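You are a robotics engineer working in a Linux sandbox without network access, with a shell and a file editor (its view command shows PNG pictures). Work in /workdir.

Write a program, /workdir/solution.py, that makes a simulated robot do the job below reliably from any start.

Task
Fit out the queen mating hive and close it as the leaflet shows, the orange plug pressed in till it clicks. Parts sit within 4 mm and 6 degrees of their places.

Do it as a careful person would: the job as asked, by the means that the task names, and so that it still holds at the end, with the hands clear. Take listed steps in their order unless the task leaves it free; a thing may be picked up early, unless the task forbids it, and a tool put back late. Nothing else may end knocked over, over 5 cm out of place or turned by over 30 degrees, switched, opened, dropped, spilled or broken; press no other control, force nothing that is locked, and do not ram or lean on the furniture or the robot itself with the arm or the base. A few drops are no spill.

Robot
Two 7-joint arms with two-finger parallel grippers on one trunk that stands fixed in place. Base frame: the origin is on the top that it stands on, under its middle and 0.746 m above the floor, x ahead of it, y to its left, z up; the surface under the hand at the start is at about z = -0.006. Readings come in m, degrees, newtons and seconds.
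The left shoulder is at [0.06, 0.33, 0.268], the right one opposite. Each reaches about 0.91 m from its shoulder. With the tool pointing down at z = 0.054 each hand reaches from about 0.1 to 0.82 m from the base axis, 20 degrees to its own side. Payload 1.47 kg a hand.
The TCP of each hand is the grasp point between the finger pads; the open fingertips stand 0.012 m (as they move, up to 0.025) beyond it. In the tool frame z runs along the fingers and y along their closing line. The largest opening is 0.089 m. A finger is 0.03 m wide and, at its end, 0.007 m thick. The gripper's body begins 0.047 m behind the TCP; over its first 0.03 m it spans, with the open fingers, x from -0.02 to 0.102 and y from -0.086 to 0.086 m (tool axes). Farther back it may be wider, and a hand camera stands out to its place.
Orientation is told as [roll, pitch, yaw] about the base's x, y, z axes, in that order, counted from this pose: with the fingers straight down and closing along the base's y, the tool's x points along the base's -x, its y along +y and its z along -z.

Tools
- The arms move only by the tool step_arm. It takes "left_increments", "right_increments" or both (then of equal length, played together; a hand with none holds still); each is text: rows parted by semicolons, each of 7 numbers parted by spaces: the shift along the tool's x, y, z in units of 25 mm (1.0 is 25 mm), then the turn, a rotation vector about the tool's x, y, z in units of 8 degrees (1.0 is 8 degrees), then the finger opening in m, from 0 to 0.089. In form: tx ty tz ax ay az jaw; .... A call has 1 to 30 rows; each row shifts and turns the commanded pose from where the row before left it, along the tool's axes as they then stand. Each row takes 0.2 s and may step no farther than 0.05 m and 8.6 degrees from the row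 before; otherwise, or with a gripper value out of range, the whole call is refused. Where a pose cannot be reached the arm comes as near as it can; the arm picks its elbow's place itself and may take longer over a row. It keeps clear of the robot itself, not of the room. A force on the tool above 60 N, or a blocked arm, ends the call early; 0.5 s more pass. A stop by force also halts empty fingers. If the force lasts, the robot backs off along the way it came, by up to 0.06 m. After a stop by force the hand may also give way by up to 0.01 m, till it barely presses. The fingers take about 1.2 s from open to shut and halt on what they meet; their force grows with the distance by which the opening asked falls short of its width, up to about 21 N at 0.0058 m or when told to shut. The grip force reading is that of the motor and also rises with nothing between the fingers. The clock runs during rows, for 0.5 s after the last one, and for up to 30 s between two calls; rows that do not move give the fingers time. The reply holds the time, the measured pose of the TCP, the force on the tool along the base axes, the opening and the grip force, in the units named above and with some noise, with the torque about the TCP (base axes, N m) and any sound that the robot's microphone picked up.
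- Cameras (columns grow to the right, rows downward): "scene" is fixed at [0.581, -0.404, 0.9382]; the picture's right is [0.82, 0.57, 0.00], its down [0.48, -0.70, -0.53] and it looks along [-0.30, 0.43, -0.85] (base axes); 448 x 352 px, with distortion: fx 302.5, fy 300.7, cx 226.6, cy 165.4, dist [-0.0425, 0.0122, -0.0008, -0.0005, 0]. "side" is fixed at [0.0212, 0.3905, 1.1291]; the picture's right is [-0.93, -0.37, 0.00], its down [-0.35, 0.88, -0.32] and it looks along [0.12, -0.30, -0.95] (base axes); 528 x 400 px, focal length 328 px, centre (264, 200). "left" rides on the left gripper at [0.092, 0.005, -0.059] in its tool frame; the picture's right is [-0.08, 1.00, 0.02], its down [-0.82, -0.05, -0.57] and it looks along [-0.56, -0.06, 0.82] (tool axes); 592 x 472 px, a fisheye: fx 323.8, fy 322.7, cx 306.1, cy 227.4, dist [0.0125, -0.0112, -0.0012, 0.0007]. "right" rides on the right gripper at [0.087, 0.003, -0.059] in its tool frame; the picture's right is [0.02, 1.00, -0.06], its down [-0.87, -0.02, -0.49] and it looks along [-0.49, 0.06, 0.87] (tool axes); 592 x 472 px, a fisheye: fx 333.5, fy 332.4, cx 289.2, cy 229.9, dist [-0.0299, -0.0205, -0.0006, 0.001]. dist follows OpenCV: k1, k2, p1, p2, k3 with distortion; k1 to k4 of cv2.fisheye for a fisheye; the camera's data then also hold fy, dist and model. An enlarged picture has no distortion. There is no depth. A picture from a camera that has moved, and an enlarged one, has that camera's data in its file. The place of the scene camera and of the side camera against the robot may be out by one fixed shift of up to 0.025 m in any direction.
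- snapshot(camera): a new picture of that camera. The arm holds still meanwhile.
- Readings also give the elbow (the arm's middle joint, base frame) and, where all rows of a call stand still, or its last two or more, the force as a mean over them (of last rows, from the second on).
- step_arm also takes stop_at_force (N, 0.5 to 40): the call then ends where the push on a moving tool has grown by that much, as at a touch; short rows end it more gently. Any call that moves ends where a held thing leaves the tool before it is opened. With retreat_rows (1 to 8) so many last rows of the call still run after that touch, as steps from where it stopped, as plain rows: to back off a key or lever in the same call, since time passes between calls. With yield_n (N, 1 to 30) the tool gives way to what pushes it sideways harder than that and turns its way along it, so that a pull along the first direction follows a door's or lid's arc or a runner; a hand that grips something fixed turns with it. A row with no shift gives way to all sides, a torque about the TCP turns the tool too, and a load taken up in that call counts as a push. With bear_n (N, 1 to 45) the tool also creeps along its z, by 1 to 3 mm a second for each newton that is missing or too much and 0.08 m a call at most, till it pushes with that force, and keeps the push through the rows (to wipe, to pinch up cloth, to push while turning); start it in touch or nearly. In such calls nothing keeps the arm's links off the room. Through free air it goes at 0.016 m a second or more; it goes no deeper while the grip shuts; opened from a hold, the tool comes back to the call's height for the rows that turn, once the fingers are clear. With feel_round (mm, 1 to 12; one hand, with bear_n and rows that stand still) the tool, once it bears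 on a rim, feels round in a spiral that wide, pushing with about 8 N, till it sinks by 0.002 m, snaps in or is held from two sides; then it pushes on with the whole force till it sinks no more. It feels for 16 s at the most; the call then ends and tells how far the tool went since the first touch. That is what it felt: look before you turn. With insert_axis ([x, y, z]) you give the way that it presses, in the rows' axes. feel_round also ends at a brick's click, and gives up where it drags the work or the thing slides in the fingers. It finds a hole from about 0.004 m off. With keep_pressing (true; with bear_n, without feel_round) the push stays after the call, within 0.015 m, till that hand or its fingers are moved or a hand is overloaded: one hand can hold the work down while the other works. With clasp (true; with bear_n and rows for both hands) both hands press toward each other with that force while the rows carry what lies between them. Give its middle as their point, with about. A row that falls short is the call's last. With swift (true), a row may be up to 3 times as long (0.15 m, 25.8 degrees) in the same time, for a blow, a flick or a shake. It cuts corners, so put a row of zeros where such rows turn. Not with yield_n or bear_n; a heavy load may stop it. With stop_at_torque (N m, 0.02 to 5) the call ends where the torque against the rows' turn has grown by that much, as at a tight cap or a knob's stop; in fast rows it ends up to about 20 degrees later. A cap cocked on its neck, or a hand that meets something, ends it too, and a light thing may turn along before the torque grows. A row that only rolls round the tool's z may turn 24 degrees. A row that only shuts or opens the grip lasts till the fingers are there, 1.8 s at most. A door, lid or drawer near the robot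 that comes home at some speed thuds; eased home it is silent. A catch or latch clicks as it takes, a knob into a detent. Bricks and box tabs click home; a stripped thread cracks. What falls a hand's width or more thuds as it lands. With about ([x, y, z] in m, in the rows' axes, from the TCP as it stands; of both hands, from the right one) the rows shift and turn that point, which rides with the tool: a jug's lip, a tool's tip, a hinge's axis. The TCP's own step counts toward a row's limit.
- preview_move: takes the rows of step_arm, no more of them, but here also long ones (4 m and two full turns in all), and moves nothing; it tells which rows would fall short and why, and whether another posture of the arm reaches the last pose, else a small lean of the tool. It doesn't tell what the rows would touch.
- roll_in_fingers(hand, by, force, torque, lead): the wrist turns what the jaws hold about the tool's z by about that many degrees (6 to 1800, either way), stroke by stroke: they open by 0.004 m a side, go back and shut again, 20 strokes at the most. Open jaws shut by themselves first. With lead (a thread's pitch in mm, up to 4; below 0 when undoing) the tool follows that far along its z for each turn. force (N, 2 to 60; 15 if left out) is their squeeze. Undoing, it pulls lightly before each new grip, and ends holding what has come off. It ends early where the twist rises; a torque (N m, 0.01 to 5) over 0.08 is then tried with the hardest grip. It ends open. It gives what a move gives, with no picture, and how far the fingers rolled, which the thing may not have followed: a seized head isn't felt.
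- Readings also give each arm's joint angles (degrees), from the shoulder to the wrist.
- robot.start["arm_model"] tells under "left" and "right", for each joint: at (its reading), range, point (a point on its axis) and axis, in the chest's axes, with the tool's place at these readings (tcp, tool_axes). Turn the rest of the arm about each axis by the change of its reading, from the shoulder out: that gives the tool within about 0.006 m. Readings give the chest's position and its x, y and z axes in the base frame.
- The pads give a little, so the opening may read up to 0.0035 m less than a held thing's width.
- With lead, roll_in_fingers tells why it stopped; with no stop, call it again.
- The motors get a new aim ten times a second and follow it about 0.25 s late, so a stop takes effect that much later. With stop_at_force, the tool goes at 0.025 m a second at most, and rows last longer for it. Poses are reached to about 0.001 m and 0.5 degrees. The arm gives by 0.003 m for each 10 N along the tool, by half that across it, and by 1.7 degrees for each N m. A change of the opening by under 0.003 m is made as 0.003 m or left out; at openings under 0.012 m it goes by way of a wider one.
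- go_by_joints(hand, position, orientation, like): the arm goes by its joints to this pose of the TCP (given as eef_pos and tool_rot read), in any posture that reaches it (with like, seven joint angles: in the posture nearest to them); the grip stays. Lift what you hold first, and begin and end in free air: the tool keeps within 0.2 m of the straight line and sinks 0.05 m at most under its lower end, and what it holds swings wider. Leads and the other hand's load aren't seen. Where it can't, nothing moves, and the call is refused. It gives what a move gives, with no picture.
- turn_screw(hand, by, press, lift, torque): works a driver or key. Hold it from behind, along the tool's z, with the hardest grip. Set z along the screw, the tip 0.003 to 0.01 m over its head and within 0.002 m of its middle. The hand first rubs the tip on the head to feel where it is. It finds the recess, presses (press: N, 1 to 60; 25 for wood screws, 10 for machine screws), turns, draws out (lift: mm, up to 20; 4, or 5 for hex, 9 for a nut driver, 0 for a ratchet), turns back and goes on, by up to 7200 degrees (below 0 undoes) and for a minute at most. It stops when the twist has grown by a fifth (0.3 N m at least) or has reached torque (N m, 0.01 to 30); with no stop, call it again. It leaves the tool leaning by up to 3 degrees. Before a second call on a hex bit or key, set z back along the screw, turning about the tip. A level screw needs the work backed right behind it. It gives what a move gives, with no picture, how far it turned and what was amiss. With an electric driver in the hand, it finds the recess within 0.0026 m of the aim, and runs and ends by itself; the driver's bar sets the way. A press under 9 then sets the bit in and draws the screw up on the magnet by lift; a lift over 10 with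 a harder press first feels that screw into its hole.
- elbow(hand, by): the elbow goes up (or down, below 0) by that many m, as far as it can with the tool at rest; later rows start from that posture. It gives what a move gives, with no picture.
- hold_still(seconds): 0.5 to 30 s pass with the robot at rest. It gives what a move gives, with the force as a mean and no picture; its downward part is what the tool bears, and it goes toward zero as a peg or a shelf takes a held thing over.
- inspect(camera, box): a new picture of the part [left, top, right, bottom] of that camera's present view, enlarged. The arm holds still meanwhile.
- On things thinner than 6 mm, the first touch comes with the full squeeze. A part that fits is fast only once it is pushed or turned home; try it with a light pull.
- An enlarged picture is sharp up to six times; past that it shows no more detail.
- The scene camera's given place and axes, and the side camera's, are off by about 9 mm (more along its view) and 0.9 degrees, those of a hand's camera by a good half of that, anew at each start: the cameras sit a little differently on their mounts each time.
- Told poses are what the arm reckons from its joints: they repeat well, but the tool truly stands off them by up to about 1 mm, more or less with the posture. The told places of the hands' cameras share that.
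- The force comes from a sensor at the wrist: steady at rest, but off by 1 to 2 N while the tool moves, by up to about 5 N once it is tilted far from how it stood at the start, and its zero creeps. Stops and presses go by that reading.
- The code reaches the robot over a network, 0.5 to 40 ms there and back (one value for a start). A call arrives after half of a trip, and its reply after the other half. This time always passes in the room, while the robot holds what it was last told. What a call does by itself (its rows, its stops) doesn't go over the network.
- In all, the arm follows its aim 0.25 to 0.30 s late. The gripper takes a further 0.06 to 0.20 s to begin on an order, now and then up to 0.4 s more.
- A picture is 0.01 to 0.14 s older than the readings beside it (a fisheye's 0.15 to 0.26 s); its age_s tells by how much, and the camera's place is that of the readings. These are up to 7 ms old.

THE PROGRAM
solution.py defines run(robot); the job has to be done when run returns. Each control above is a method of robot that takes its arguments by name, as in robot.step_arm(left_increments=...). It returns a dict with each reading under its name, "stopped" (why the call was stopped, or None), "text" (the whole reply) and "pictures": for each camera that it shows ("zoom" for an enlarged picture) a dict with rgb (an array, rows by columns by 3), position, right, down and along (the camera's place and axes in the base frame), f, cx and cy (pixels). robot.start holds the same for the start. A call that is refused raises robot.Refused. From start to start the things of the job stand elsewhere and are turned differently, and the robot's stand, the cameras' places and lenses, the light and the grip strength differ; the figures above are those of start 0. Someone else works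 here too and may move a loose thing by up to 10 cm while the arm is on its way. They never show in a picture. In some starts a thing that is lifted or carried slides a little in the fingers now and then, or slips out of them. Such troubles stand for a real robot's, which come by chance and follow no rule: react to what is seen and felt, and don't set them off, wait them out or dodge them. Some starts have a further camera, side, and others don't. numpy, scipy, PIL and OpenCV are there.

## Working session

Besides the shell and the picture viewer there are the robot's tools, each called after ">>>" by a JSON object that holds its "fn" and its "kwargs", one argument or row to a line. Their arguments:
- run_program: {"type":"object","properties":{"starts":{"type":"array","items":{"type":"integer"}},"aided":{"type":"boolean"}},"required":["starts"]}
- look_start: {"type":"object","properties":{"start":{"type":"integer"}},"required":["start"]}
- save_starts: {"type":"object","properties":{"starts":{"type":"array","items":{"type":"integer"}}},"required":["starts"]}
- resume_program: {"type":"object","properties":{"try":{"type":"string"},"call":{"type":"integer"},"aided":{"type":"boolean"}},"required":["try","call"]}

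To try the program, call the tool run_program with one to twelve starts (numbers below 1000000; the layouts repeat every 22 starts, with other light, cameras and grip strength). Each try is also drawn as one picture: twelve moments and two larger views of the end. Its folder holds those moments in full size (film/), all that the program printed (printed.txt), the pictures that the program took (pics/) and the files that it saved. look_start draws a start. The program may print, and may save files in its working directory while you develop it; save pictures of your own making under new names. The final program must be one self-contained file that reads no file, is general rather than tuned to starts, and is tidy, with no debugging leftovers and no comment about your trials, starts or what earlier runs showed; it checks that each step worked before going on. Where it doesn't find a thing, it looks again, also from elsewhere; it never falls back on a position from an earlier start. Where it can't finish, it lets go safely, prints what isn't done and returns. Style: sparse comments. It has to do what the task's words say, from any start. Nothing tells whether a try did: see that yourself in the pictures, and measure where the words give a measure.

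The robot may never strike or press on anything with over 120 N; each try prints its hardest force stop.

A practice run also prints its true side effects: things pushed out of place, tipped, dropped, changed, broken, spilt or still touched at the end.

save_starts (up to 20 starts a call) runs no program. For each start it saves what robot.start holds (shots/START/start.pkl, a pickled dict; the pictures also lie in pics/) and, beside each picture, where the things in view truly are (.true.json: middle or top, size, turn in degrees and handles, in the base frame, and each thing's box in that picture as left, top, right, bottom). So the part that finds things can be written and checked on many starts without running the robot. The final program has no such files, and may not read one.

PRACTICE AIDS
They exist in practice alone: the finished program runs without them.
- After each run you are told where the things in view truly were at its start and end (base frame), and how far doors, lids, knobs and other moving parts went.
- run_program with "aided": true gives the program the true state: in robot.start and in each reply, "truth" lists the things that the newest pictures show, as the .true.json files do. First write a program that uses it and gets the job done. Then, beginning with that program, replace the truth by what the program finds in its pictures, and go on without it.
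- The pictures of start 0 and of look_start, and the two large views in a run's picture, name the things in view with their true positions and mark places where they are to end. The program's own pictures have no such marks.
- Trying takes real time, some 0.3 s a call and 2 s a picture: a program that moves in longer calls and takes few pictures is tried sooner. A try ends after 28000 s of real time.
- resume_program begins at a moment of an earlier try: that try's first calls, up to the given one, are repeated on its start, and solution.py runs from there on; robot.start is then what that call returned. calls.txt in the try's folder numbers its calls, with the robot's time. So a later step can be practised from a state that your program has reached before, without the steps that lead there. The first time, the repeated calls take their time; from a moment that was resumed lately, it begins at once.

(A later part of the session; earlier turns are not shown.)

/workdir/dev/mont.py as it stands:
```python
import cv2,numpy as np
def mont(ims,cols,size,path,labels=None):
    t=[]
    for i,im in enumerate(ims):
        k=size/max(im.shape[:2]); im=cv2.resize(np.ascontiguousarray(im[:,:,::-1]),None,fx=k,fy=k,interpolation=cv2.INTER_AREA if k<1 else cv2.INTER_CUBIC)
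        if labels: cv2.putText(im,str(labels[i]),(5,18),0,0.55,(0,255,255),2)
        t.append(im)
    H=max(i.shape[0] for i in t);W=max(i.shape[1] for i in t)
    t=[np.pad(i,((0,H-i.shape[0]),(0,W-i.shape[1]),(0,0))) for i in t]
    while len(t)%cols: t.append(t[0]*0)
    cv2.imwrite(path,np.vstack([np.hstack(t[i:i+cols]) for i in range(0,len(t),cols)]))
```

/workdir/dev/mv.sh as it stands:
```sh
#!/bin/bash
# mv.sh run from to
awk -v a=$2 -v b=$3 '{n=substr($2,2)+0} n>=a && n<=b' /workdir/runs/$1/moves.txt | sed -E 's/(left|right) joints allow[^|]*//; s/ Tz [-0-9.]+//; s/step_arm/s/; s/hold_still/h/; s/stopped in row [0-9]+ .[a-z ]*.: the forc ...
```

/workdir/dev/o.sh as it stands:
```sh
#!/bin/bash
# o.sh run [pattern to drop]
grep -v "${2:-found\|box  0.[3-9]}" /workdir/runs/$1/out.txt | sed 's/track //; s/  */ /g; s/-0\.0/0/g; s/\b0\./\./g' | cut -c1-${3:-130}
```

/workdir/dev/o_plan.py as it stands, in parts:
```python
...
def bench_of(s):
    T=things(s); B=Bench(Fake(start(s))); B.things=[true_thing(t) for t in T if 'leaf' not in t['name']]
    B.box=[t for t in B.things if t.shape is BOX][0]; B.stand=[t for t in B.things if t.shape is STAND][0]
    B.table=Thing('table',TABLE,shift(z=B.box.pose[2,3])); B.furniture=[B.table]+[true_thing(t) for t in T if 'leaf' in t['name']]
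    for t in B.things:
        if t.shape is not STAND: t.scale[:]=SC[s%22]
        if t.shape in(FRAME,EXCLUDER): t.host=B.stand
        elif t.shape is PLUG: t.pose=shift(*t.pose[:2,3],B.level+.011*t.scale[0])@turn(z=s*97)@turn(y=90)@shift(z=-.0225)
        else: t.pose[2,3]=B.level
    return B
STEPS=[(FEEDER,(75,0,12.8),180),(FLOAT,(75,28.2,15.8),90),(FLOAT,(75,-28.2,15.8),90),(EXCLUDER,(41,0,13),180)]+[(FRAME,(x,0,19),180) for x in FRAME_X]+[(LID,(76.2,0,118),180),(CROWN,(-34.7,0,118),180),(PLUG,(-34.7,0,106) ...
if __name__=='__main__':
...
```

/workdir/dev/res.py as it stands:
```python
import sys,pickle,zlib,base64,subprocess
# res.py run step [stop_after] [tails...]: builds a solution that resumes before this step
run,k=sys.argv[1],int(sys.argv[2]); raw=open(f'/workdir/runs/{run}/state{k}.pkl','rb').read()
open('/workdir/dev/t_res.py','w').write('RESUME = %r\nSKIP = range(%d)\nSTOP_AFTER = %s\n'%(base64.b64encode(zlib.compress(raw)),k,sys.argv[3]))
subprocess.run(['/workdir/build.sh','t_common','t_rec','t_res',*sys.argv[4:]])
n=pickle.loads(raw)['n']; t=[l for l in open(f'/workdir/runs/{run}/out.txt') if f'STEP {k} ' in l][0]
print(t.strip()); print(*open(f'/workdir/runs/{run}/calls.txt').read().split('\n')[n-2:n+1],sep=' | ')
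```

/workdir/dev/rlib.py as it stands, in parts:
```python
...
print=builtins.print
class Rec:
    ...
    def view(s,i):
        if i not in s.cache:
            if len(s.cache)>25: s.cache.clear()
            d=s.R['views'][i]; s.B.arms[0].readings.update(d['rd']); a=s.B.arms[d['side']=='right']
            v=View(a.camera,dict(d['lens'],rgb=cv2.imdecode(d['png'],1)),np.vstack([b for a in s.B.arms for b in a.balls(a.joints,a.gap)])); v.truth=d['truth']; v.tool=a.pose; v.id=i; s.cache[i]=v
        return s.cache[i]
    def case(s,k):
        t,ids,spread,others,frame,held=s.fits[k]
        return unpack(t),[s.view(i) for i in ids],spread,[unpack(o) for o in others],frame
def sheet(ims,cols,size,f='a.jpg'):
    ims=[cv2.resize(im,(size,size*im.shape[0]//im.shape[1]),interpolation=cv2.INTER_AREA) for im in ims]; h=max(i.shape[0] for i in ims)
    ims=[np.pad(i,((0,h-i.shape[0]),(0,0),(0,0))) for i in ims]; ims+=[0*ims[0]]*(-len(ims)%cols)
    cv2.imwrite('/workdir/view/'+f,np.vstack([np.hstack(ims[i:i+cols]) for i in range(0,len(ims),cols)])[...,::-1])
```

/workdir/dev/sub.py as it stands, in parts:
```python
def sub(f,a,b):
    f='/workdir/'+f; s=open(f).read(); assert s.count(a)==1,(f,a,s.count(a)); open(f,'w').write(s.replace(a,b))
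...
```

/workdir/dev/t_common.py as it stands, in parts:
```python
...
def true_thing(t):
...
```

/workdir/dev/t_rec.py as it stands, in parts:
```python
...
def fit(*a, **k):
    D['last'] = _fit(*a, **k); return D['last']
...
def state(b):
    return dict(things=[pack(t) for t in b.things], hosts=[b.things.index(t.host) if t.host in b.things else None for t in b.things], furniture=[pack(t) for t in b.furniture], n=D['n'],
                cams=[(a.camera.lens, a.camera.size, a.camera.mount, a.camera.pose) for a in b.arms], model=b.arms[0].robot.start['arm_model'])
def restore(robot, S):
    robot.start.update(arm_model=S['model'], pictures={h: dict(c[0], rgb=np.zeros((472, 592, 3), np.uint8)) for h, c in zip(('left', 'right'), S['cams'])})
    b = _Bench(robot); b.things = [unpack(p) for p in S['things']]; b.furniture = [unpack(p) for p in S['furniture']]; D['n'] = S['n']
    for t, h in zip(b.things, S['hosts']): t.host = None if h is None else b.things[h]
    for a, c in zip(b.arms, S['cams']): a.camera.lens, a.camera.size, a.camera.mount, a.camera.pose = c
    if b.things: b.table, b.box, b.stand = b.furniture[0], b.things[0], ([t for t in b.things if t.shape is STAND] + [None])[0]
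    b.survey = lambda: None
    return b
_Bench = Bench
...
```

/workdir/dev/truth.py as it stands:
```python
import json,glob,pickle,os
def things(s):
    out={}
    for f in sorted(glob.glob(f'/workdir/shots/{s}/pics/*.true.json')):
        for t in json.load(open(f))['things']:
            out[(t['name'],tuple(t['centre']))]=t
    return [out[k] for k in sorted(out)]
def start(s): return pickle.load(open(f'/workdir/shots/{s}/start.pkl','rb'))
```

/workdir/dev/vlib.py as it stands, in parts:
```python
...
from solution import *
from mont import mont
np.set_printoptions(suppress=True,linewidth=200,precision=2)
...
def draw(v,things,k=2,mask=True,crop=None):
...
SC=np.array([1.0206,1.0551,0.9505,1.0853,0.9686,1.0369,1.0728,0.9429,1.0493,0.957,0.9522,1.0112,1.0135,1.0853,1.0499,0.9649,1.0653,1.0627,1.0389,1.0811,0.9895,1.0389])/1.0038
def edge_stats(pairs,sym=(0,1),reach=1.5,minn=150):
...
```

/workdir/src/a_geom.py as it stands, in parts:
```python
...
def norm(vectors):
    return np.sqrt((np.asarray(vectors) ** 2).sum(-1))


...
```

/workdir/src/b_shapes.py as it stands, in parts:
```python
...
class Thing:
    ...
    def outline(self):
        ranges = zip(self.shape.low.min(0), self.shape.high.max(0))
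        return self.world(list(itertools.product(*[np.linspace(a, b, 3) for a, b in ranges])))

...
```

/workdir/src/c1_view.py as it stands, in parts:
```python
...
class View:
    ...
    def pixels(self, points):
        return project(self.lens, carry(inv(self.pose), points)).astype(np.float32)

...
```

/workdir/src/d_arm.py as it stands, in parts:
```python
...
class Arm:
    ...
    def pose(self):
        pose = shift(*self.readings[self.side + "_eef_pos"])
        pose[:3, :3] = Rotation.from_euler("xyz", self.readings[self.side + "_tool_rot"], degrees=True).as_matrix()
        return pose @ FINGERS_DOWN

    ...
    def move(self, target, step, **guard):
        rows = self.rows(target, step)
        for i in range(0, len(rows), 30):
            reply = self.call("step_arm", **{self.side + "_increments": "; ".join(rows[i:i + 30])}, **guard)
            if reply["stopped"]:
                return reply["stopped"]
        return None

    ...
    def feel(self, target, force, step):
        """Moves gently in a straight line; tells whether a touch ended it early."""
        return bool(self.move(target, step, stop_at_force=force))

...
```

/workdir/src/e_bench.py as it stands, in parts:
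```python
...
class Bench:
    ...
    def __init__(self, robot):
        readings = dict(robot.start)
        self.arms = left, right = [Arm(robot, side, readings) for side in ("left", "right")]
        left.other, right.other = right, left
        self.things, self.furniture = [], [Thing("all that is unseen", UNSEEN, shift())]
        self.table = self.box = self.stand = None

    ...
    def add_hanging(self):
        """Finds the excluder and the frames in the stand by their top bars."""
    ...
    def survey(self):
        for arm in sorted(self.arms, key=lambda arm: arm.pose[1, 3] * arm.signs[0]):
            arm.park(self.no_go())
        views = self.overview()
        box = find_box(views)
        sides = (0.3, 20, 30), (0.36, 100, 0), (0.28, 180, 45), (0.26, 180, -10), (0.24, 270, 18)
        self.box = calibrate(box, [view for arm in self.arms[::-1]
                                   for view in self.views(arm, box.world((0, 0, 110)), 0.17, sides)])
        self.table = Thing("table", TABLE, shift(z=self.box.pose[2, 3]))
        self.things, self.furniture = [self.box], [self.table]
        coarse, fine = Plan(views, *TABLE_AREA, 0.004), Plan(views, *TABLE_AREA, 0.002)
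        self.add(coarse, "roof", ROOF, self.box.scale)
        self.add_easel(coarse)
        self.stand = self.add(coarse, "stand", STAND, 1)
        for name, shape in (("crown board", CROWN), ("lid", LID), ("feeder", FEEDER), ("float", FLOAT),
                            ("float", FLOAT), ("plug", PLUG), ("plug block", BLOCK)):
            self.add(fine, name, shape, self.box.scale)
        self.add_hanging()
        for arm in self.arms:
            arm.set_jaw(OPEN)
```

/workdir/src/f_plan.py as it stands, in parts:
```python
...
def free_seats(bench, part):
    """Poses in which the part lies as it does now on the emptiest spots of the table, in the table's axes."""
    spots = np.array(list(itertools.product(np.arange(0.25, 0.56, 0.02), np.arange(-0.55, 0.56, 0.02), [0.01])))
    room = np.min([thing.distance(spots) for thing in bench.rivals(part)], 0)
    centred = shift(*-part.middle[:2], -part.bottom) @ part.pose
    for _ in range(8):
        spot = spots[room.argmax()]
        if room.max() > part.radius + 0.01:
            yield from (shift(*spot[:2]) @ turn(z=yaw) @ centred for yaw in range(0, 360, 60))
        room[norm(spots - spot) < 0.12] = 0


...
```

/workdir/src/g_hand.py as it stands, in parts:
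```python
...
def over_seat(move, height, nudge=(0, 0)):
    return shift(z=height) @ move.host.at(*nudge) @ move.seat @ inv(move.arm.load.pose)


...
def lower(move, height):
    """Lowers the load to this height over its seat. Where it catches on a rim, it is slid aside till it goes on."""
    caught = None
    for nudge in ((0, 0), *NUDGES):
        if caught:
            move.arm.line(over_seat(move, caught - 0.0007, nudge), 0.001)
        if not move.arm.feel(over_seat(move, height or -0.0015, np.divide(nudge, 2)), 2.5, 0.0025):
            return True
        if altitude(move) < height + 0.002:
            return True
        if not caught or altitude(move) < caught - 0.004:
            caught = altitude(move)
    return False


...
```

View /workdir/runs/022_start20/film.png

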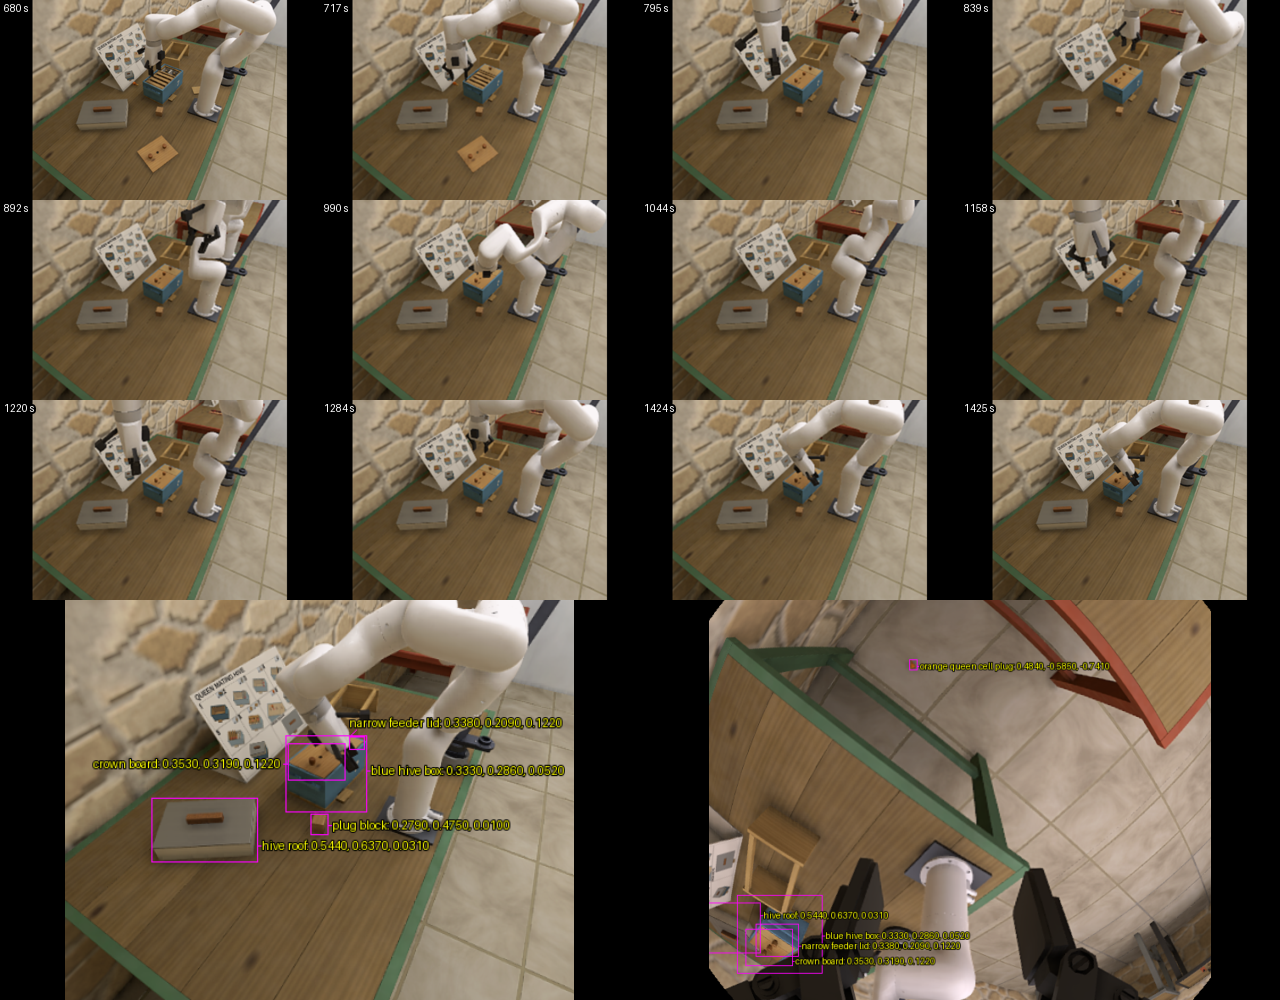

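```bash
cd /workdir && python3 - <<'E'
import sys; sys.path.insert(0,'dev')
from sub import *
sub('src/f_plan.py','''    spots = np.array(list(itertools.product(np.arange(0.25, 0.56, 0.02), np.arange(-0.55, 0.56, 0.02), [0.01])))
''','''    spots = np.array([(x, y, 0.01) for x in np.arange(0.2, 0.56, 0.02) for y in np.arange(-0.55, 0.56, 0.02)
                      if cv2.pointPolygonTest(bench.ground, (x, y), True) > 0.07])
''')
sub('src/e_bench.py','''        self.add_hanging()
''','''        self.add_hanging()
        borne = [arm.shoulder for arm in self.arms] + [thing.outline() for thing in self.things]
        self.ground = cv2.convexHull(np.vstack(borne)[:, :2].astype(np.float32))
''')
sub('src/e_bench.py','self.table = self.box = self.stand = None','self.table = self.ground = self.box = self.stand = None')
sub('src/g_hand.py','''        if not move.arm.feel(over_seat(move, height or -0.0015, np.divide(nudge, 2)), 2.5, 0.0025):
            return True
''','''        if not move.arm.feel(over_seat(move, height or -0.005, np.divide(nudge, 2)), 2.5, 0.0025):
            return height > 0
''')
sub('dev/t_rec.py',"model=b.arms[0].robot.start['arm_model'])","model=b.arms[0].robot.start['arm_model'], ground=b.ground)")
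sub('dev/t_rec.py',"    b.survey = lambda: None\n","    b.survey = lambda: None; b.ground = S.get('ground')\n    if b.ground is None and b.things: b.ground = cv2.convexHull(np.vstack([a.shoulder for a in b.arms] + [t.outline() for t in b.things])[:, :2].astype(np.float32))\n")
sub('dev/o_plan.py',"    return B\n","    B.ground=cv2.convexHull(np.vstack([a.shoulder for a in B.arms]+[t.outline() for t in B.things])[:,:2].astype(np.float32))\n    return B\n")
E
python3 dev/res.py 022_start20 10 99 t_len
```

```text
760 #554 STEP 10 plug
553 760.1 s hold_still | 554 760.1 s inspect | 555 762.6 s go_by_joints
```

>>> {"fn": "resume_program", "kwargs": {
  "try": "022_start20",
  "call": 554,
  "aided": true
}}

```text
start 20: the program ran to its end; ended at 939 s after 138 calls; force stops 0; side effects: none; picture: runs/023_start20/film.png
truly, at the start (base frame, m): blue hive box middle [0.334, 0.289, 0.052], turned -98.0 degrees; comb frame middle [0.421, -0.03, 0.054], turned 95.0 degrees; comb frame middle [0.425, -0.077, 0.054], turned 95.0 degrees; comb frame middle [0.429, -0.125, 0.054], turned 89.0 degrees; comb frame middle [0.433, -0.173, 0.054], turned 78.0 degrees; wire queen excluder middle [0.418, 0.015, 0.051], turned -85.0 degrees; white syrup feeder middle [0.286, -0.23, 0.041], turned 4.0 degrees; cork float middle [0.53, 0.167, 0.038], turned 81.0 degrees; cork float middle [0.27, -0.054, 0.038], turned -151.0 degrees; crown board middle [0.174, 0.698, 0.005], turned -115.0 degrees; narrow feeder lid middle [0.122, 0.166, 0.005], turned -55.0 degrees; hive roof middle [0.544, 0.637, 0.031], turned 31.0 degrees; orange queen cell plug middle [0.541, 0.319, 0.002], turned 70.0 degrees; plug block middle [0.279, 0.475, 0.01], turned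 -76.0 degrees; frame stand middle [0.425, -0.077, 0.042], turned -85.0 degrees; leaflet middle [0.674, 0.189, 0.131], turned -92.0 degrees
truly, at the end (base frame, m): blue hive box middle [0.332, 0.286, 0.052], turned -97.0 degrees; crown board middle [0.35, 0.318, 0.122], turned -97.0 degrees; narrow feeder lid middle [0.337, 0.209, 0.122], turned -97.0 degrees; hive roof middle [0.348, 0.282, 0.13], turned -97.0 degrees; plug block middle [0.279, 0.475, 0.01], turned -76.0 degrees; leaflet middle [0.676, 0.188, 0.131], turned -92.0 degrees; frame stand middle [0.425, -0.077, 0.042], turned -85.0 degrees
```

```bash
cd /workdir && dev/o.sh 023_start20 | head -50
```

```text
 760 #554 STEP 10 plug
 760 #554 PLAN plug left to table slant 0/0 drop 0 cost .6
 766 #557 0 plug .29 d [-.2 -1.9 -.1] [0 0 1.4] err [-.7 -.3 -.5] y11.1 t90/91 
 769 #560 1 plug .29 d [-1.3 0 0] [.0 .0 .1] err [-2.1 -.3 -.6] y10.6 t90/91 
 802 #581 PLAN plug left to box slant 60/30 drop 0 cost 1.4
 805 #584 2 plug .34 d [.4 1.0 -.1] [0 0 -.3] err [.4 1.0 -.5] y9.4 t90/91 
 809 #587 3 plug .34 d [-.8 .5 -.1] [0 0 -.1] err [-.4 1.5 -.7] y9.2 t90/91 
 829 #601 4 plug held .33 d [-3.6 .2 -.1] [-.1 1.3 0] err [0 .7 .3] y8.9 t1/1 
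 834 #605 6 plug held .36 d [.2 0 -.7] [.0 .8 0] err [-.8 .8 .4] y8.6 t1/1 
 844 #614 9 plug .24 d [-.2 -.4 -4.7] [-.2 .0 0] err [.1 .3 1.8] y10.1 t0/0 
 886 #650 STEP 11 roof
 886 #650 PLAN roof left to box slant 0/0 drop 0 cost .0
 889 #653 10 roof .31 d [1.4 -.5 -1.5] [.0 0 -.1] err [-1.6 .6 -2.7] y0.2 t0/0 
 892 #656 11 roof .33 d [-.5 -1.1 -1.3] [0 .0 -.1] err [-2.1 -.5 -4.0] y0.1 t0/0 
 909 #668 12 roof held .47 d [-.4 0 .8] [-.2 -.4 .1] err [-.4 .9 -3.5] y0.3 t1/0 
 909 #668 13 box .00 d [.0 .0 .0] [.0 .0 .0] err [2.0 .9 .0] y-.9 t0/0 NOT SEEN
 914 #671 14 roof held .47 d [2.7 -.8 -.3] [.0 .1 .1] err [.7 3.4 -3.9] y0.4 t0/0 
 918 #675 16 roof held .55 d [-.7 -.2 .2] [0 0 .0] err [.1 2.6 -3.5] y0.7 t0/0 
 939 #692 18 box .00 d [.0 .0 .0] [.0 .0 .0] err [-1.0 0 .0] y0 t0/0 NOT SEEN
 939 #692 19 roof .52 d [2.4 -1.7 -.1] [.1 -.8 -.2] err [.1 .5 -4.2] y-.2 t1/0 
 939 #692 END
```

```bash
cd /workdir && dev/mv.sh 023_start20 602 692 170
```

```text
 830 #602 l s [366.4 307.0 199.2] [-0.5 0.2 0.1] gap 20.6 miss [-0.1 -0.2 0.3]0.3 
 832 #603 l s [367.0 307.3 173.2] [-0.6 0.2 0.1] gap 20.6 miss [0.5 0.1 -0.7]0.6 
 834 #604 l h [366.9 307.2 173.5] [-0.5 0.3 -0.2] gap 20.6 
 834 #605 l snapshot [366.9 307.2 173.5] [-0.5 0.3 -0.2] gap 20.6 taken
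 834 #606 l s [366.9 307.3 173.4] [-0.4 0.2 -0.1] gap 20.6 miss [-0.3 0.3 -0.4]0.2 
 835 #607 l s [367.1 307.0 174.6] [-0.5 0.6 0.3] gap 20.6 miss [-0.0 -0.1 0.8]0.2 
 836 #608 l s [367.2 306.6 174.4] [-0.3 0.2 -0.1] gap 20.6 miss [-0.0 -0.3 0.1]0.3 
 839 #609 l s [368.0 307.0 151.0] [-0.6 0.0 0.5] gap 20.6 miss [0.7 0.1 5.7]0.2 TOUCH
 840 #610 l s [367.5 306.7 151.0] [-0.5 0.4 0.3] gap 25.9 miss [-0.5 -0.3 0.0]0.0 
 842 #611 l s [367.1 306.8 185.6] [-0.5 0.3 -0.3] gap 25.9 miss [-0.4 0.1 -0.4]0.1 
 843 #612 l s [375.3 300.3 223.1] [-0.5 0.0 0.3] gap 59.8 miss [-0.1 0.0 0.5]0.0 
 844 #613 l h [375.1 300.4 222.8] [-0.4 0.2 -0.1] gap 59.8 
 844 #614 l inspect [375.1 300.4 222.8] [-0.4 0.2 -0.1] gap 59.8 2.19 times; it has an f, cx and cy of its own
 846 #615 l go_by_joints [352.5 318.2 199.2] [-0.6 -0.1 0.0] gap 59.8 
 848 #616 l s [352.4 318.2 198.8] [-0.3 0.3 0.3] gap 0.0 miss [-0.1 0.0 -0.4]0.4 
 848 #617 l s [351.9 318.5 167.8] [-0.7 -0.1 0.3] gap 0.0 miss [-0.2 0.1 0.3]0.1 
 849 #618 l s [351.5 318.3 167.8] [-0.4 0.0 0.1] gap 0.0 miss [-0.5 -0.1 0.3]0.1 
 850 #619 l s [352.6 318.7 166.9] [-0.3 -0.1 -0.1] gap 0.0 miss [0.7 0.3 -0.5]0.1 
 851 #620 l h [352.6 318.6 167.0] [-0.3 0.0 -0.1] gap 0.0 
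 853 #621 l s [352.7 318.1 157.2] [-0.7 0.1 0.8] gap 0.0 miss [0.6 -0.3 10.0]0.4 TOUCH
 854 #622 l h [352.7 318.1 157.2] [-0.6 -0.1 0.3] gap 0.0 
 855 #623 l s [353.0 317.9 157.1] [-0.2 0.9 4.1] gap 0.0 miss [0.3 -0.2 1.9]0.2 
 856 #624 l h [352.9 317.8 157.1] [-0.3 0.7 3.9] gap 0.0 
 857 #625 l s [353.1 318.0 157.0] [-2.7 1.1 8.3] gap 0.0 miss [0.2 0.2 1.9]0.2 
 858 #626 l h [353.1 317.9 157.0] [-2.6 1.1 8.4] gap 0.0 
 859 #627 l s [353.2 318.1 157.0] [-4.0 -0.5 12.4] gap 0.0 miss [0.1 0.2 2.0]0.1 
 860 #628 l h [353.2 318.2 157.0] [-3.8 -0.2 12.3] gap 0.0 
 862 #629 l s [353.9 318.4 156.9] [-6.1 -0.4 16.8] gap 0.0 miss [0.7 0.2 1.9]0.0 
 863 #630 l h [354.0 318.4 156.9] [-6.0 -0.5 16.6] gap 0.0 
 864 #631 l s [354.3 318.4 156.8] [-6.7 0.5 20.8] gap 0.0 miss [0.3 0.0 1.9]0.1 
 865 #632 l h [354.3 318.3 156.8] [-6.6 0.6 20.7] gap 0.0 
 866 #633 l s [354.4 318.3 156.8] [-8.8 0.7 24.8] gap 0.0 miss [0.1 0.0 2.0]0.0 
 867 #634 l h [354.6 318.3 156.8] [-8.5 0.7 24.7] gap 0.0 
 868 #635 l s [355.2 318.4 156.8] [-9.4 -1.0 28.8] gap 0.0 miss [0.6 0.1 2.0]0.1 
 869 #636 l h [355.3 318.5 156.8] [-9.5 -0.9 28.5] gap 0.0 
 870 #637 l s [355.5 318.4 156.7] [-10.2 0.2 32.6] gap 0.0 miss [0.2 -0.1 1.9]0.1 
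 872 #638 l h [355.6 318.4 156.7] [-9.9 0.0 32.4] gap 0.0 
 873 #639 l s [356.1 318.5 155.9] [-11.9 0.2 35.2] gap 0.0 miss [0.5 0.1 1.2]0.1 heard: snap
 874 #640 l h [356.2 318.5 155.9] [-11.5 0.3 34.7] gap 0.0 
 875 #641 l s [356.4 318.4 155.9] [-13.3 1.6 40.9] gap 0.0 miss [0.2 -0.1 2.0]0.2 
 876 #642 l h [356.8 318.4 155.6] [-13.4 1.2 40.8] gap 0.0 
 877 #643 l s [357.4 318.4 155.7] [-13.4 1.3 42.4] gap 0.0 miss [0.6 0.0 2.1]0.1 
 878 #644 l h [357.5 318.4 155.7] [-13.1 1.4 42.1] gap 0.0 
 879 #645 l s [357.7 318.4 155.6] [-14.7 0.3 47.9] gap 0.0 miss [0.2 0.0 1.9]0.1 
 880 #646 l h [357.9 318.4 155.6] [-14.2 0.5 47.8] gap 0.0 
 882 #647 l s [358.6 318.5 155.6] [-16.1 0.6 52.1] gap 0.0 miss [0.7 0.1 2.0]0.1 
 883 #648 l h [358.8 318.5 155.6] [-15.6 0.5 52.0] gap 0.0 
 884 #649 l s [346.0 319.0 173.5] [-0.3 -0.1 -0.1] gap 0.0 miss [-6.1 0.6 -25.7]0.6 
 886 #650 l s [345.5 318.2 173.2] [-0.4 -0.1 0.3] gap 59.5 miss [-0.5 -0.8 -0.3]0.1 
 888 #651 l go_by_joints [540.5 639.0 269.8] [-0.6 0.0 0.1] gap 59.5 
 889 #652 l h [541.1 638.0 269.8] [-0.6 0.0 0.1] gap 59.5 
 889 #653 l inspect [541.1 638.0 269.8] [-0.6 0.0 0.1] gap 59.5 1.28 times; it has an f, cx and cy of its own
 891 #654 l s [543.2 637.9 117.2] [-0.7 0.0 0.3] gap 59.5 miss [0.8 0.3 0.2]0.2 
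 892 #655 l h [543.0 637.8 117.3] [-0.3 0.0 0.2] gap 59.5 
 892 #656 l snapshot [543.0 637.8 117.3] [-0.3 0.0 0.2] gap 59.5 taken
 894 #657 l s [541.6 637.0 115.0] [-0.5 -0.1 0.1] gap 29.7 miss [-0.3 0.5 -0.7]0.3 
 895 #658 l s [541.9 636.0 116.2] [-0.3 0.0 0.2] gap 29.7 miss [0.1 -0.7 0.8]0.4 
 895 #659 l s [541.7 637.2 115.3] [-0.1 0.0 0.1] gap 29.7 miss [-0.2 0.9 -0.6]0.5 
 896 #660 l s [541.9 636.2 115.2] [-0.3 0.2 0.3] gap 29.7 miss [0.1 -0.6 -0.3]0.5 
 899 #661 l s [541.9 636.8 75.8] [-0.4 0.0 0.0] gap 29.7 miss [0.0 0.3 0.1]0.4 
 900 #662 l h [541.7 636.7 75.7] [-0.3 -0.1 0.2] gap 29.7 
 901 #663 l s [541.8 636.7 75.7] [-0.5 -0.2 1.7] gap 21.7 miss [0.1 0.0 0.0]0.0 
 902 #664 l s [541.4 636.6 90.5] [-0.3 0.1 -3.2] gap 21.7 miss [-0.4 -0.1 -0.2]0.1 
 905 #665 l s [540.7 636.7 269.5] [-0.2 0.2 -3.4] gap 21.7 miss [-0.7 0.1 -0.2]0.1 
 908 #666 l go_by_joints [347.7 284.2 269.3] [-0.2 -0.1 -2.9] gap 21.7 
 909 #667 l h [348.1 284.3 269.4] [-0.1 0.1 -2.9] gap 21.7 
 909 #668 l snapshot [348.1 284.3 269.4] [-0.1 0.1 -2.9] gap 21.7 taken
 912 #669 r go_by_joints [279.7 117.9 398.2] [-0.6 0.3 0.2] gap 59.5 
 914 #670 r h [279.7 117.9 398.3] [-0.6 0.3 0.7] gap 59.5 
 914 #671 r inspect [279.7 117.9 398.3] [-0.6 0.3 0.7] gap 59.5 1.49 times; it has an f, cx and cy of its own
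 915 #672 l s [344.8 282.9 234.5] [-0.4 0.4 -3.5] gap 21.7 miss [-0.5 0.7 -0.1]0.1 
 917 #673 l s [345.5 281.7 209.6] [-0.1 0.2 -2.7] gap 21.7 miss [0.2 -0.5 -0.0]0.3 
 918 #674 r h [279.7 117.9 398.3] [-0.4 0.2 0.6] gap 59.5 
 918 #675 r inspect [279.7 117.9 398.3] [-0.4 0.2 0.6] gap 59.5 1.48 times; it has an f, cx and cy of its own
 919 #676 l s [345.0 282.8 209.6] [0.1 0.4 -2.9] gap 21.7 miss [-0.2 -0.1 -0.1]0.4 
 921 #677 l s [345.3 282.8 197.9] [-0.4 0.3 -2.1] gap 21.7 miss [0.2 -0.3 28.7]0.4 TOUCH
 922 #678 l s [346.2 283.5 198.4] [-0.1 0.5 -0.9] gap 21.7 miss [-0.2 0.5 1.2]0.1 
 923 #679 l s [345.9 283.0 197.7] [-0.2 0.6 -2.3] gap 21.7 miss [0.2 -0.1 28.5]0.2 TOUCH
 924 #680 l s [344.4 283.9 197.9] [-0.6 -0.4 -0.5] gap 21.7 miss [0.6 0.6 0.7]0.3 
 925 #681 l s [344.0 283.4 197.5] [-0.2 0.1 -2.5] gap 21.7 miss [-0.5 0.2 28.3]0.3 TOUCH
 926 #682 l s [345.3 281.2 197.5] [-0.4 0.2 -2.1] gap 21.7 miss [0.4 -0.5 0.3]0.2 
 927 #683 l s [345.1 281.7 197.0] [-0.2 0.1 -2.8] gap 21.7 miss [0.1 -0.7 27.8]0.4 TOUCH
 928 #684 l s [344.9 284.2 197.0] [-0.2 -0.1 -3.1] gap 21.7 miss [-0.4 -0.4 -0.2]0.3 
 931 #685 l s [344.6 284.6 176.5] [-0.3 0.1 -2.4] gap 21.7 miss [-0.6 0.7 7.3]0.2 TOUCH
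 932 #686 l s [347.8 283.2 176.2] [-1.7 2.3 -2.6] gap 21.7 miss [0.3 0.4 0.4]0.1 
 934 #687 l s [347.8 283.1 176.2] [-0.6 0.1 -2.7] gap 21.7 miss [1.5 0.1 7.0]0.1 TOUCH
 935 #688 l s [348.1 282.9 175.6] [-0.4 0.1 0.0] gap 23.1 miss [0.3 -0.2 -0.6]0.4 
 937 #689 l s [348.0 283.0 211.1] [-0.4 0.1 -0.1] gap 23.1 miss [-0.1 0.1 0.5]0.1 
 938 #690 l s [348.4 283.7 251.2] [-0.3 0.2 -0.3] gap 60.5 miss [0.3 0.7 0.1]0.4 
 939 #691 l h [348.5 283.6 251.0] [-0.3 0.0 -0.1] gap 60.5 
 939 #692 l snapshot [348.5 283.6 251.0] [-0.3 0.0 -0.1] gap 60.5 taken
```

View /workdir/runs/023_start20/film.png

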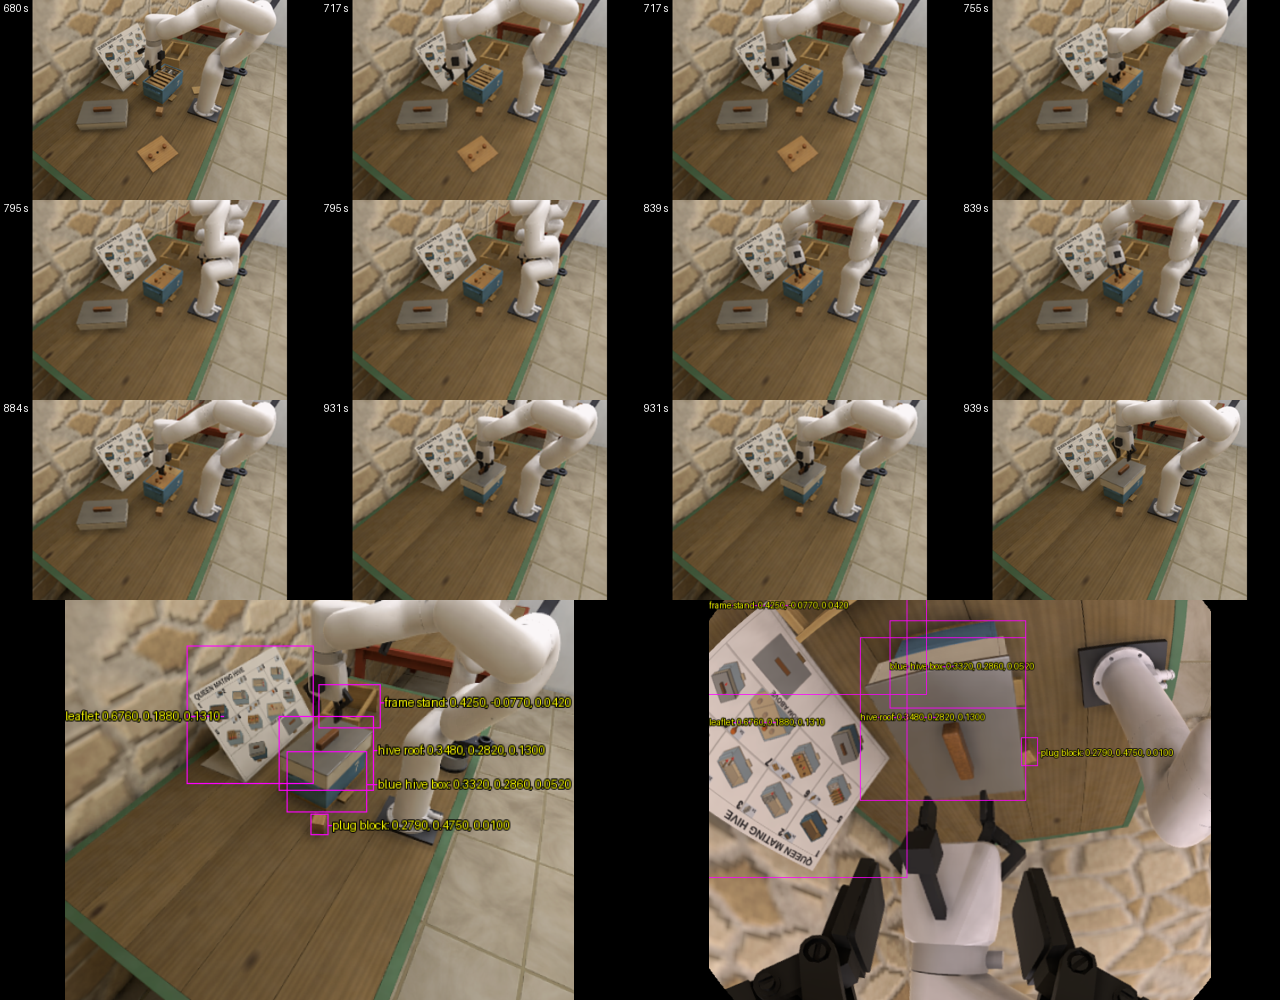

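```bash
cd /workdir && cat dev/rlib.py dev/r1.py dev/v10.py | cut -c1-260
```

```text
from vlib import *
import solution,glob,builtins
print=builtins.print
class Rec:
    def __init__(s,name):
        s.path=glob.glob(f'/workdir/runs/{name}')[0]; R=pickle.load(open(s.path+'/rec.pkl','rb')); s.R=R; s.fits=R['fits']; s.cache={}
        s.B=restore(Fake(dict(R['views'][0]['rd'])),R['state'])
    def view(s,i):
        if i not in s.cache:
            if len(s.cache)>25: s.cache.clear()
            d=s.R['views'][i]; s.B.arms[0].readings.update(d['rd']); a=s.B.arms[d['side']=='right']
            v=View(a.camera,dict(d['lens'],rgb=cv2.imdecode(d['png'],1)),np.vstack([b for a in s.B.arms for b in a.balls(a.joints,a.gap)])); v.truth=d['truth']; v.tool=a.pose; v.id=i; s.cache[i]=v
        return s.cache[i]
    def case(s,k):
        t,ids,spread,others,frame,held=s.fits[k]
        return unpack(t),[s.view(i) for i in ids],spread,[unpack(o) for o in others],frame
def sheet(ims,cols,size,f='a.jpg'):
    ims=[cv2.resize(im,(size,size*im.shape[0]//im.shape[1]),interpolation=cv2.INTER_AREA) for im in ims]; h=max(i.shape[0] for i in ims)
    ims=[np.pad(i,((0,h-i.shape[0]),(0,0),(0,0))) for i in ims]; ims+=[0*ims[0]]*(-len(ims)%cols)
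    cv2.imwrite('/workdir/view/'+f,np.vstack([np.hstack(ims[i:i+cols]) for i in range(0,len(ims),cols)])[...,::-1])
from rlib import *
# usage: r1.py run cols size fit-ids...
r=Rec(sys.argv[1]); ims=[]
for k in sys.argv[4:]:
    c=r.case(int(k.rstrip('r'))); f=fit(*c); ims.append(draw(c[1][0],[] if k[-1]=='r' else [f],2,mask=k[-1]!='r'))
sheet(ims,int(sys.argv[2]),int(sys.argv[3]))
from vlib import *
from truth import things
for s in range(22):
    T=things(s); st=true_thing([t for t in T if 'stand' in t['name']][0]); W=st.scale[1]*154
    P=sorted([true_thing(t) for t in T if 'comb' in t['name'] or 'excl' in t['name']],key=lambda p:st.local(p.middle)[0])
    print(s,'ex %.1f fr %.1f'%(112*SC[s]-.727*W,104*SC[s]-.727*W),'end %.0f'%(125.5*st.scale[0]),' '.join('%s(%.0f,%.0f,%.0f,%.0f°)'%(p.name[0],*(carry(inv(st.at(z=100)),p.world([0,0,p.shape.height]))*1000),(heading((inv(st.pose)@p.pose)[:3,0])+90)%180-90) for
```

```bash
cd /workdir/dev && cat > r2.py <<'E'
from rlib import *
r=Rec('023_start20'); ims=[]
for k in (10,14,16):
    t,vs,*_=r.case(k); v=vs[0]
    u=[x for x in v.truth if 'roof' in x['name']][0]; print(u)
    ims.append(draw(v,[],2,mask=False))
sheet(ims,3,640)
E
python3 r2.py | cut -c1-420
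```

```text
{'name': 'hive roof', 'centre': [0.544, 0.637, 0.031], 'size': [0.257, 0.169, 0.081], 'yaw': 31.0, 'tilt': 0, 'foot_top_z': [-0.009, 0.071]}
{'name': 'hive roof', 'centre': [0.348, 0.283, 0.225], 'size': [0.257, 0.169, 0.081], 'yaw': -98.0, 'tilt': 0, 'foot_top_z': [0.183, 0.266]}
{'name': 'hive roof', 'centre': [0.346, 0.28, 0.165], 'size': [0.257, 0.169, 0.081], 'yaw': -98.0, 'tilt': 0, 'foot_top_z': [0.124, 0.206]}
```

View /workdir/view/a.jpg

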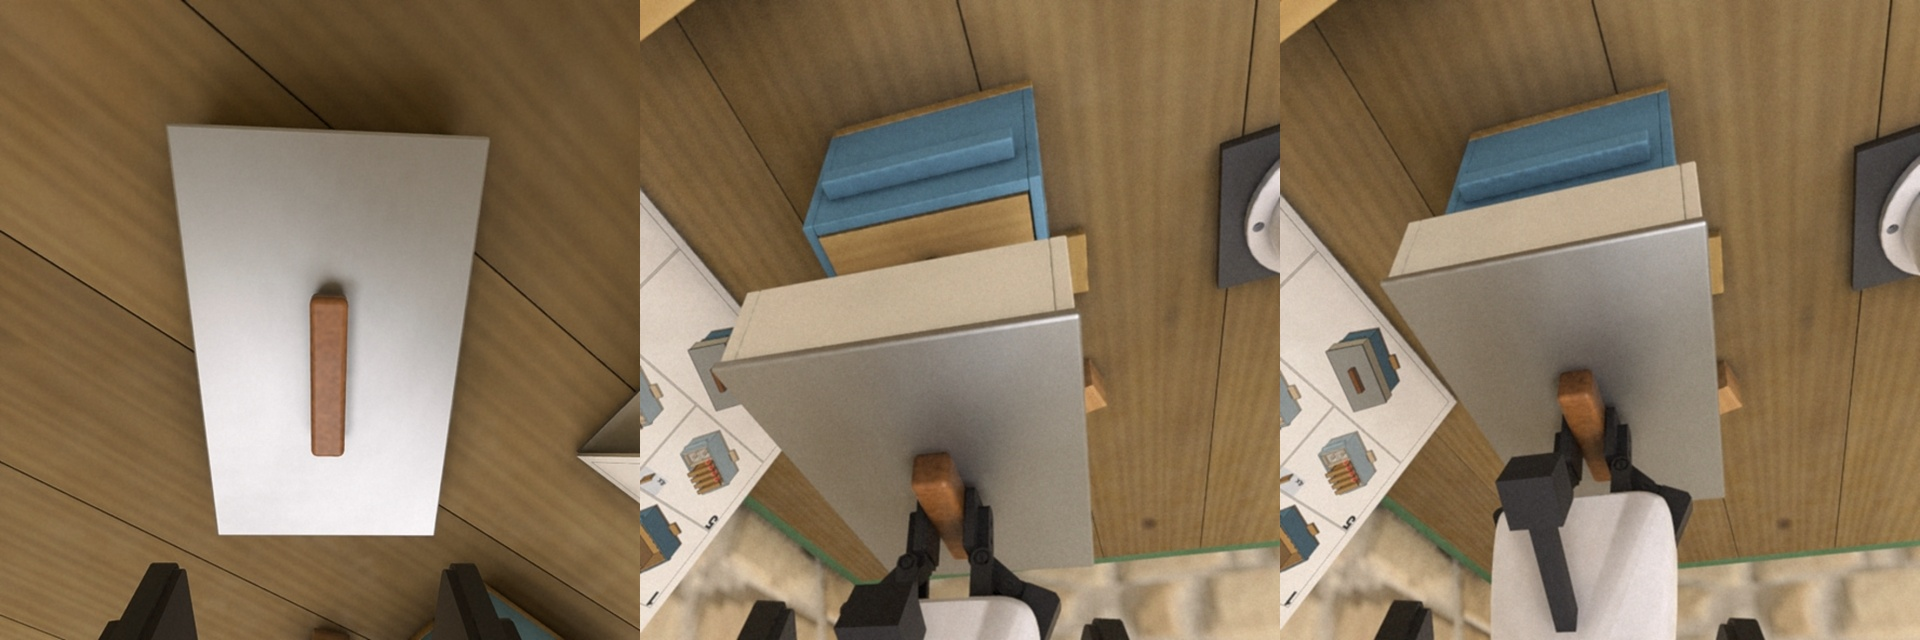

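```bash
cd /workdir/dev && cat > r3.py <<'E'
from rlib import *
# r3.py name reach runs...: edge offsets at true poses
name,reach=sys.argv[1],float(sys.argv[2])
def pairs():
    for run in sys.argv[3:]:
        r=Rec(run); s=int(run.split('start')[1])%22
        for i,d in enumerate(r.R['views']):
            T=[u for u in d['truth'] if name in u['name'] and u['tilt']==0]
            if not T: continue
            v=r.view(i); O=[true_thing(u) for u in d['truth'] if u not in T and 'leaf' not in u['name'] and u['tilt']<3]
            for u in T:
                t=true_thing(u); t.scale[:]=SC[s]; t.pose[2,3]=u['centre'][2]-t.shape.height*SC[s]/2000
                if abs(t.pose[2,3]-r.B.level)<.003: t.pose[2,3]=r.B.level
                if norm(v.eye-t.middle)<.6: yield t,v,O
edge_stats(pairs(),reach=reach,minn=40)
E
python3 r3.py roof 6 018_start4 019_start20 019_start9 022_start20 023_start20
```

```text
Traceback (most recent call last):
  File "/workdir/dev/r3.py", line 15, in <module>
    edge_stats(pairs(),reach=reach,minn=40)
    ~~~~~~~~~~^^^^^^^^^^^^^^^^^^^^^^^^^^^^^
  File "/workdir/dev/vlib.py", line 50, in edge_stats
    print('xyz'[k[0]],k[1:],'n',len(g),'d',x,'str %.2f'%g[:,3].mean(),'res %.2f'%(1.5*np.median(np.abs(g[:,2]-g[:,:2]@x))))
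    ~~~~~^^^^^^^^^^^^^^^^^^^^^^^^^^^^^^^^^^^^^^^^^^^^^^^^^^^^^^^^^^^^^^^^^^^^^^^^^^^^^^^^^^^^^^^^^^^^^^^^^^^^^^^^^^^^^^^^^^
  File "/workdir/solution.py", line 1419, in print
    if 'file' not in k: log(now(), 'SAY', *a)
                            ~~~^^
  File "/workdir/solution.py", line 1378, in now
    def now(): return '%4.0f #%d' % (D['bench'].arms[0].readings['clock'], D['n'])
                                     ^^^^^^^^^^^^^^^
AttributeError: 'NoneType' object has no attribute 'arms'
```

```bash
cd /workdir/dev && sed -i 's/^from mont import mont/from mont import mont\nfrom builtins import print/' vlib.py && python3 r3.py roof 6 018_start4 019_start20 019_start9 022_start20 023_start20; for n in lid crown; do python3 r3.py $n 2.5 018_start4 019_start20 019_start9 022_start20 023_start20; done
```

```text
x (10.0, 60.0) n 1251 d [-1.71  0.49] str 0.79 res 0.57
x (10.0, 82.0) n 2613 d [0.46 0.72] str 0.81 res 0.64
x (84.5, 0.0) n 3504 d [-2.16  1.05] str 0.82 res 0.83
x (85.5, 58.0) n 2952 d [-0.67 -0.15] str 0.85 res 0.81
x (85.5, 60.0) n 7024 d [-0.31 -0.24] str 0.84 res 0.71
y (48.5, 60.0) n 292 d [1.06 0.52] str 0.77 res 0.76
y (48.5, 82.0) n 510 d [ 1.21 -0.91] str 0.72 res 0.79
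y (129.5, 0.0) n 3740 d [-0.82  1.05] str 0.85 res 0.71
y (130.5, 58.0) n 3411 d [ 0.15 -0.1 ] str 0.85 res 0.62
y (130.5, 60.0) n 5295 d [ 0.21 -1.82] str 0.80 res 0.83
z (48.5, 10.0) n 823 d [1.35 0.04] str 0.56 res 3.28
z (129.5, 84.5) n 2123 d [-0.16 -0.61] str 0.77 res 0.96
z (130.5, 85.5) n 122 d [-1.25 -0.45] str 0.43 res 3.53
x (65.5, 0.0) n 2224 d [0.19 0.9 ] str 0.77 res 1.12
x (65.5, 8.0) n 6000 d [0.06 0.01] str 0.85 res 0.87
y (9.8, 8.0) n 93 d [-0.61  0.16] str 0.61 res 1.44
y (9.8, 30.0) n 148 d [-0.47 -0.79] str 0.64 res 0.68
y (34.0, 0.0) n 3984 d [-0.38  0.18] str 0.77 res 1.35
y (34.0, 8.0) n 11945 d [-0.01 -0.17] str 0.87 res 0.78
z (34.0, 65.5) n 545 d [-0.1  -0.04] str 0.42 res 2.70
x (65.5, 0.0) n 2214 d [-0.3  0.8] str 0.76 res 0.70
x (65.5, 8.0) n 6209 d [-0.   0.3] str 0.88 res 0.63
y (6.0, 8.0) n 129 d [0.01 0.36] str 0.84 res 0.68
y (32.2, 8.0) n 49 d [ 0.93 -0.46] str 0.45 res 3.07
y (32.2, 30.0) n 59 d [0.29 0.2 ] str 0.53 res 1.22
y (51.8, 8.0) n 45 d [-1.56 -1.5 ] str 0.47 res 2.60
y (51.8, 30.0) n 68 d [-1.19  0.29] str 0.42 res 2.39
y (75.5, 0.0) n 1505 d [-0.64 -0.19] str 0.57 res 3.23
y (75.5, 8.0) n 4949 d [-0.03  0.33] str 0.84 res 0.89
z (75.5, 65.5) n 230 d [-0.83 -0.06] str 0.40 res 3.02
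```

```bash
cd /workdir/dev && cat > r2.py <<'E'
from rlib import *
# r2.py run size ids: crops, raw and overlaid
r=Rec(sys.argv[1]); A=[];B=[]
for k in sys.argv[3:]:
    c=r.case(int(k)); f=fit(*c); v=c[1][0]; z=max(2,int(260/np.ptp(v.pixels(f.outline()),axis=0).max()))
    A.append(draw(v,[],z,mask=False,crop=f)); B.append(draw(v,[f],z,crop=f)); print(k,'%.2f'%f.score,end='; ')
sheet(A+B,len(A),int(sys.argv[2]))
E
python3 r2.py 023_start20 320 0 2 3 6 9
```

```text
0 0.30; 2 0.33; 3 0.34; 6 0.36; 9 0.23; 
```

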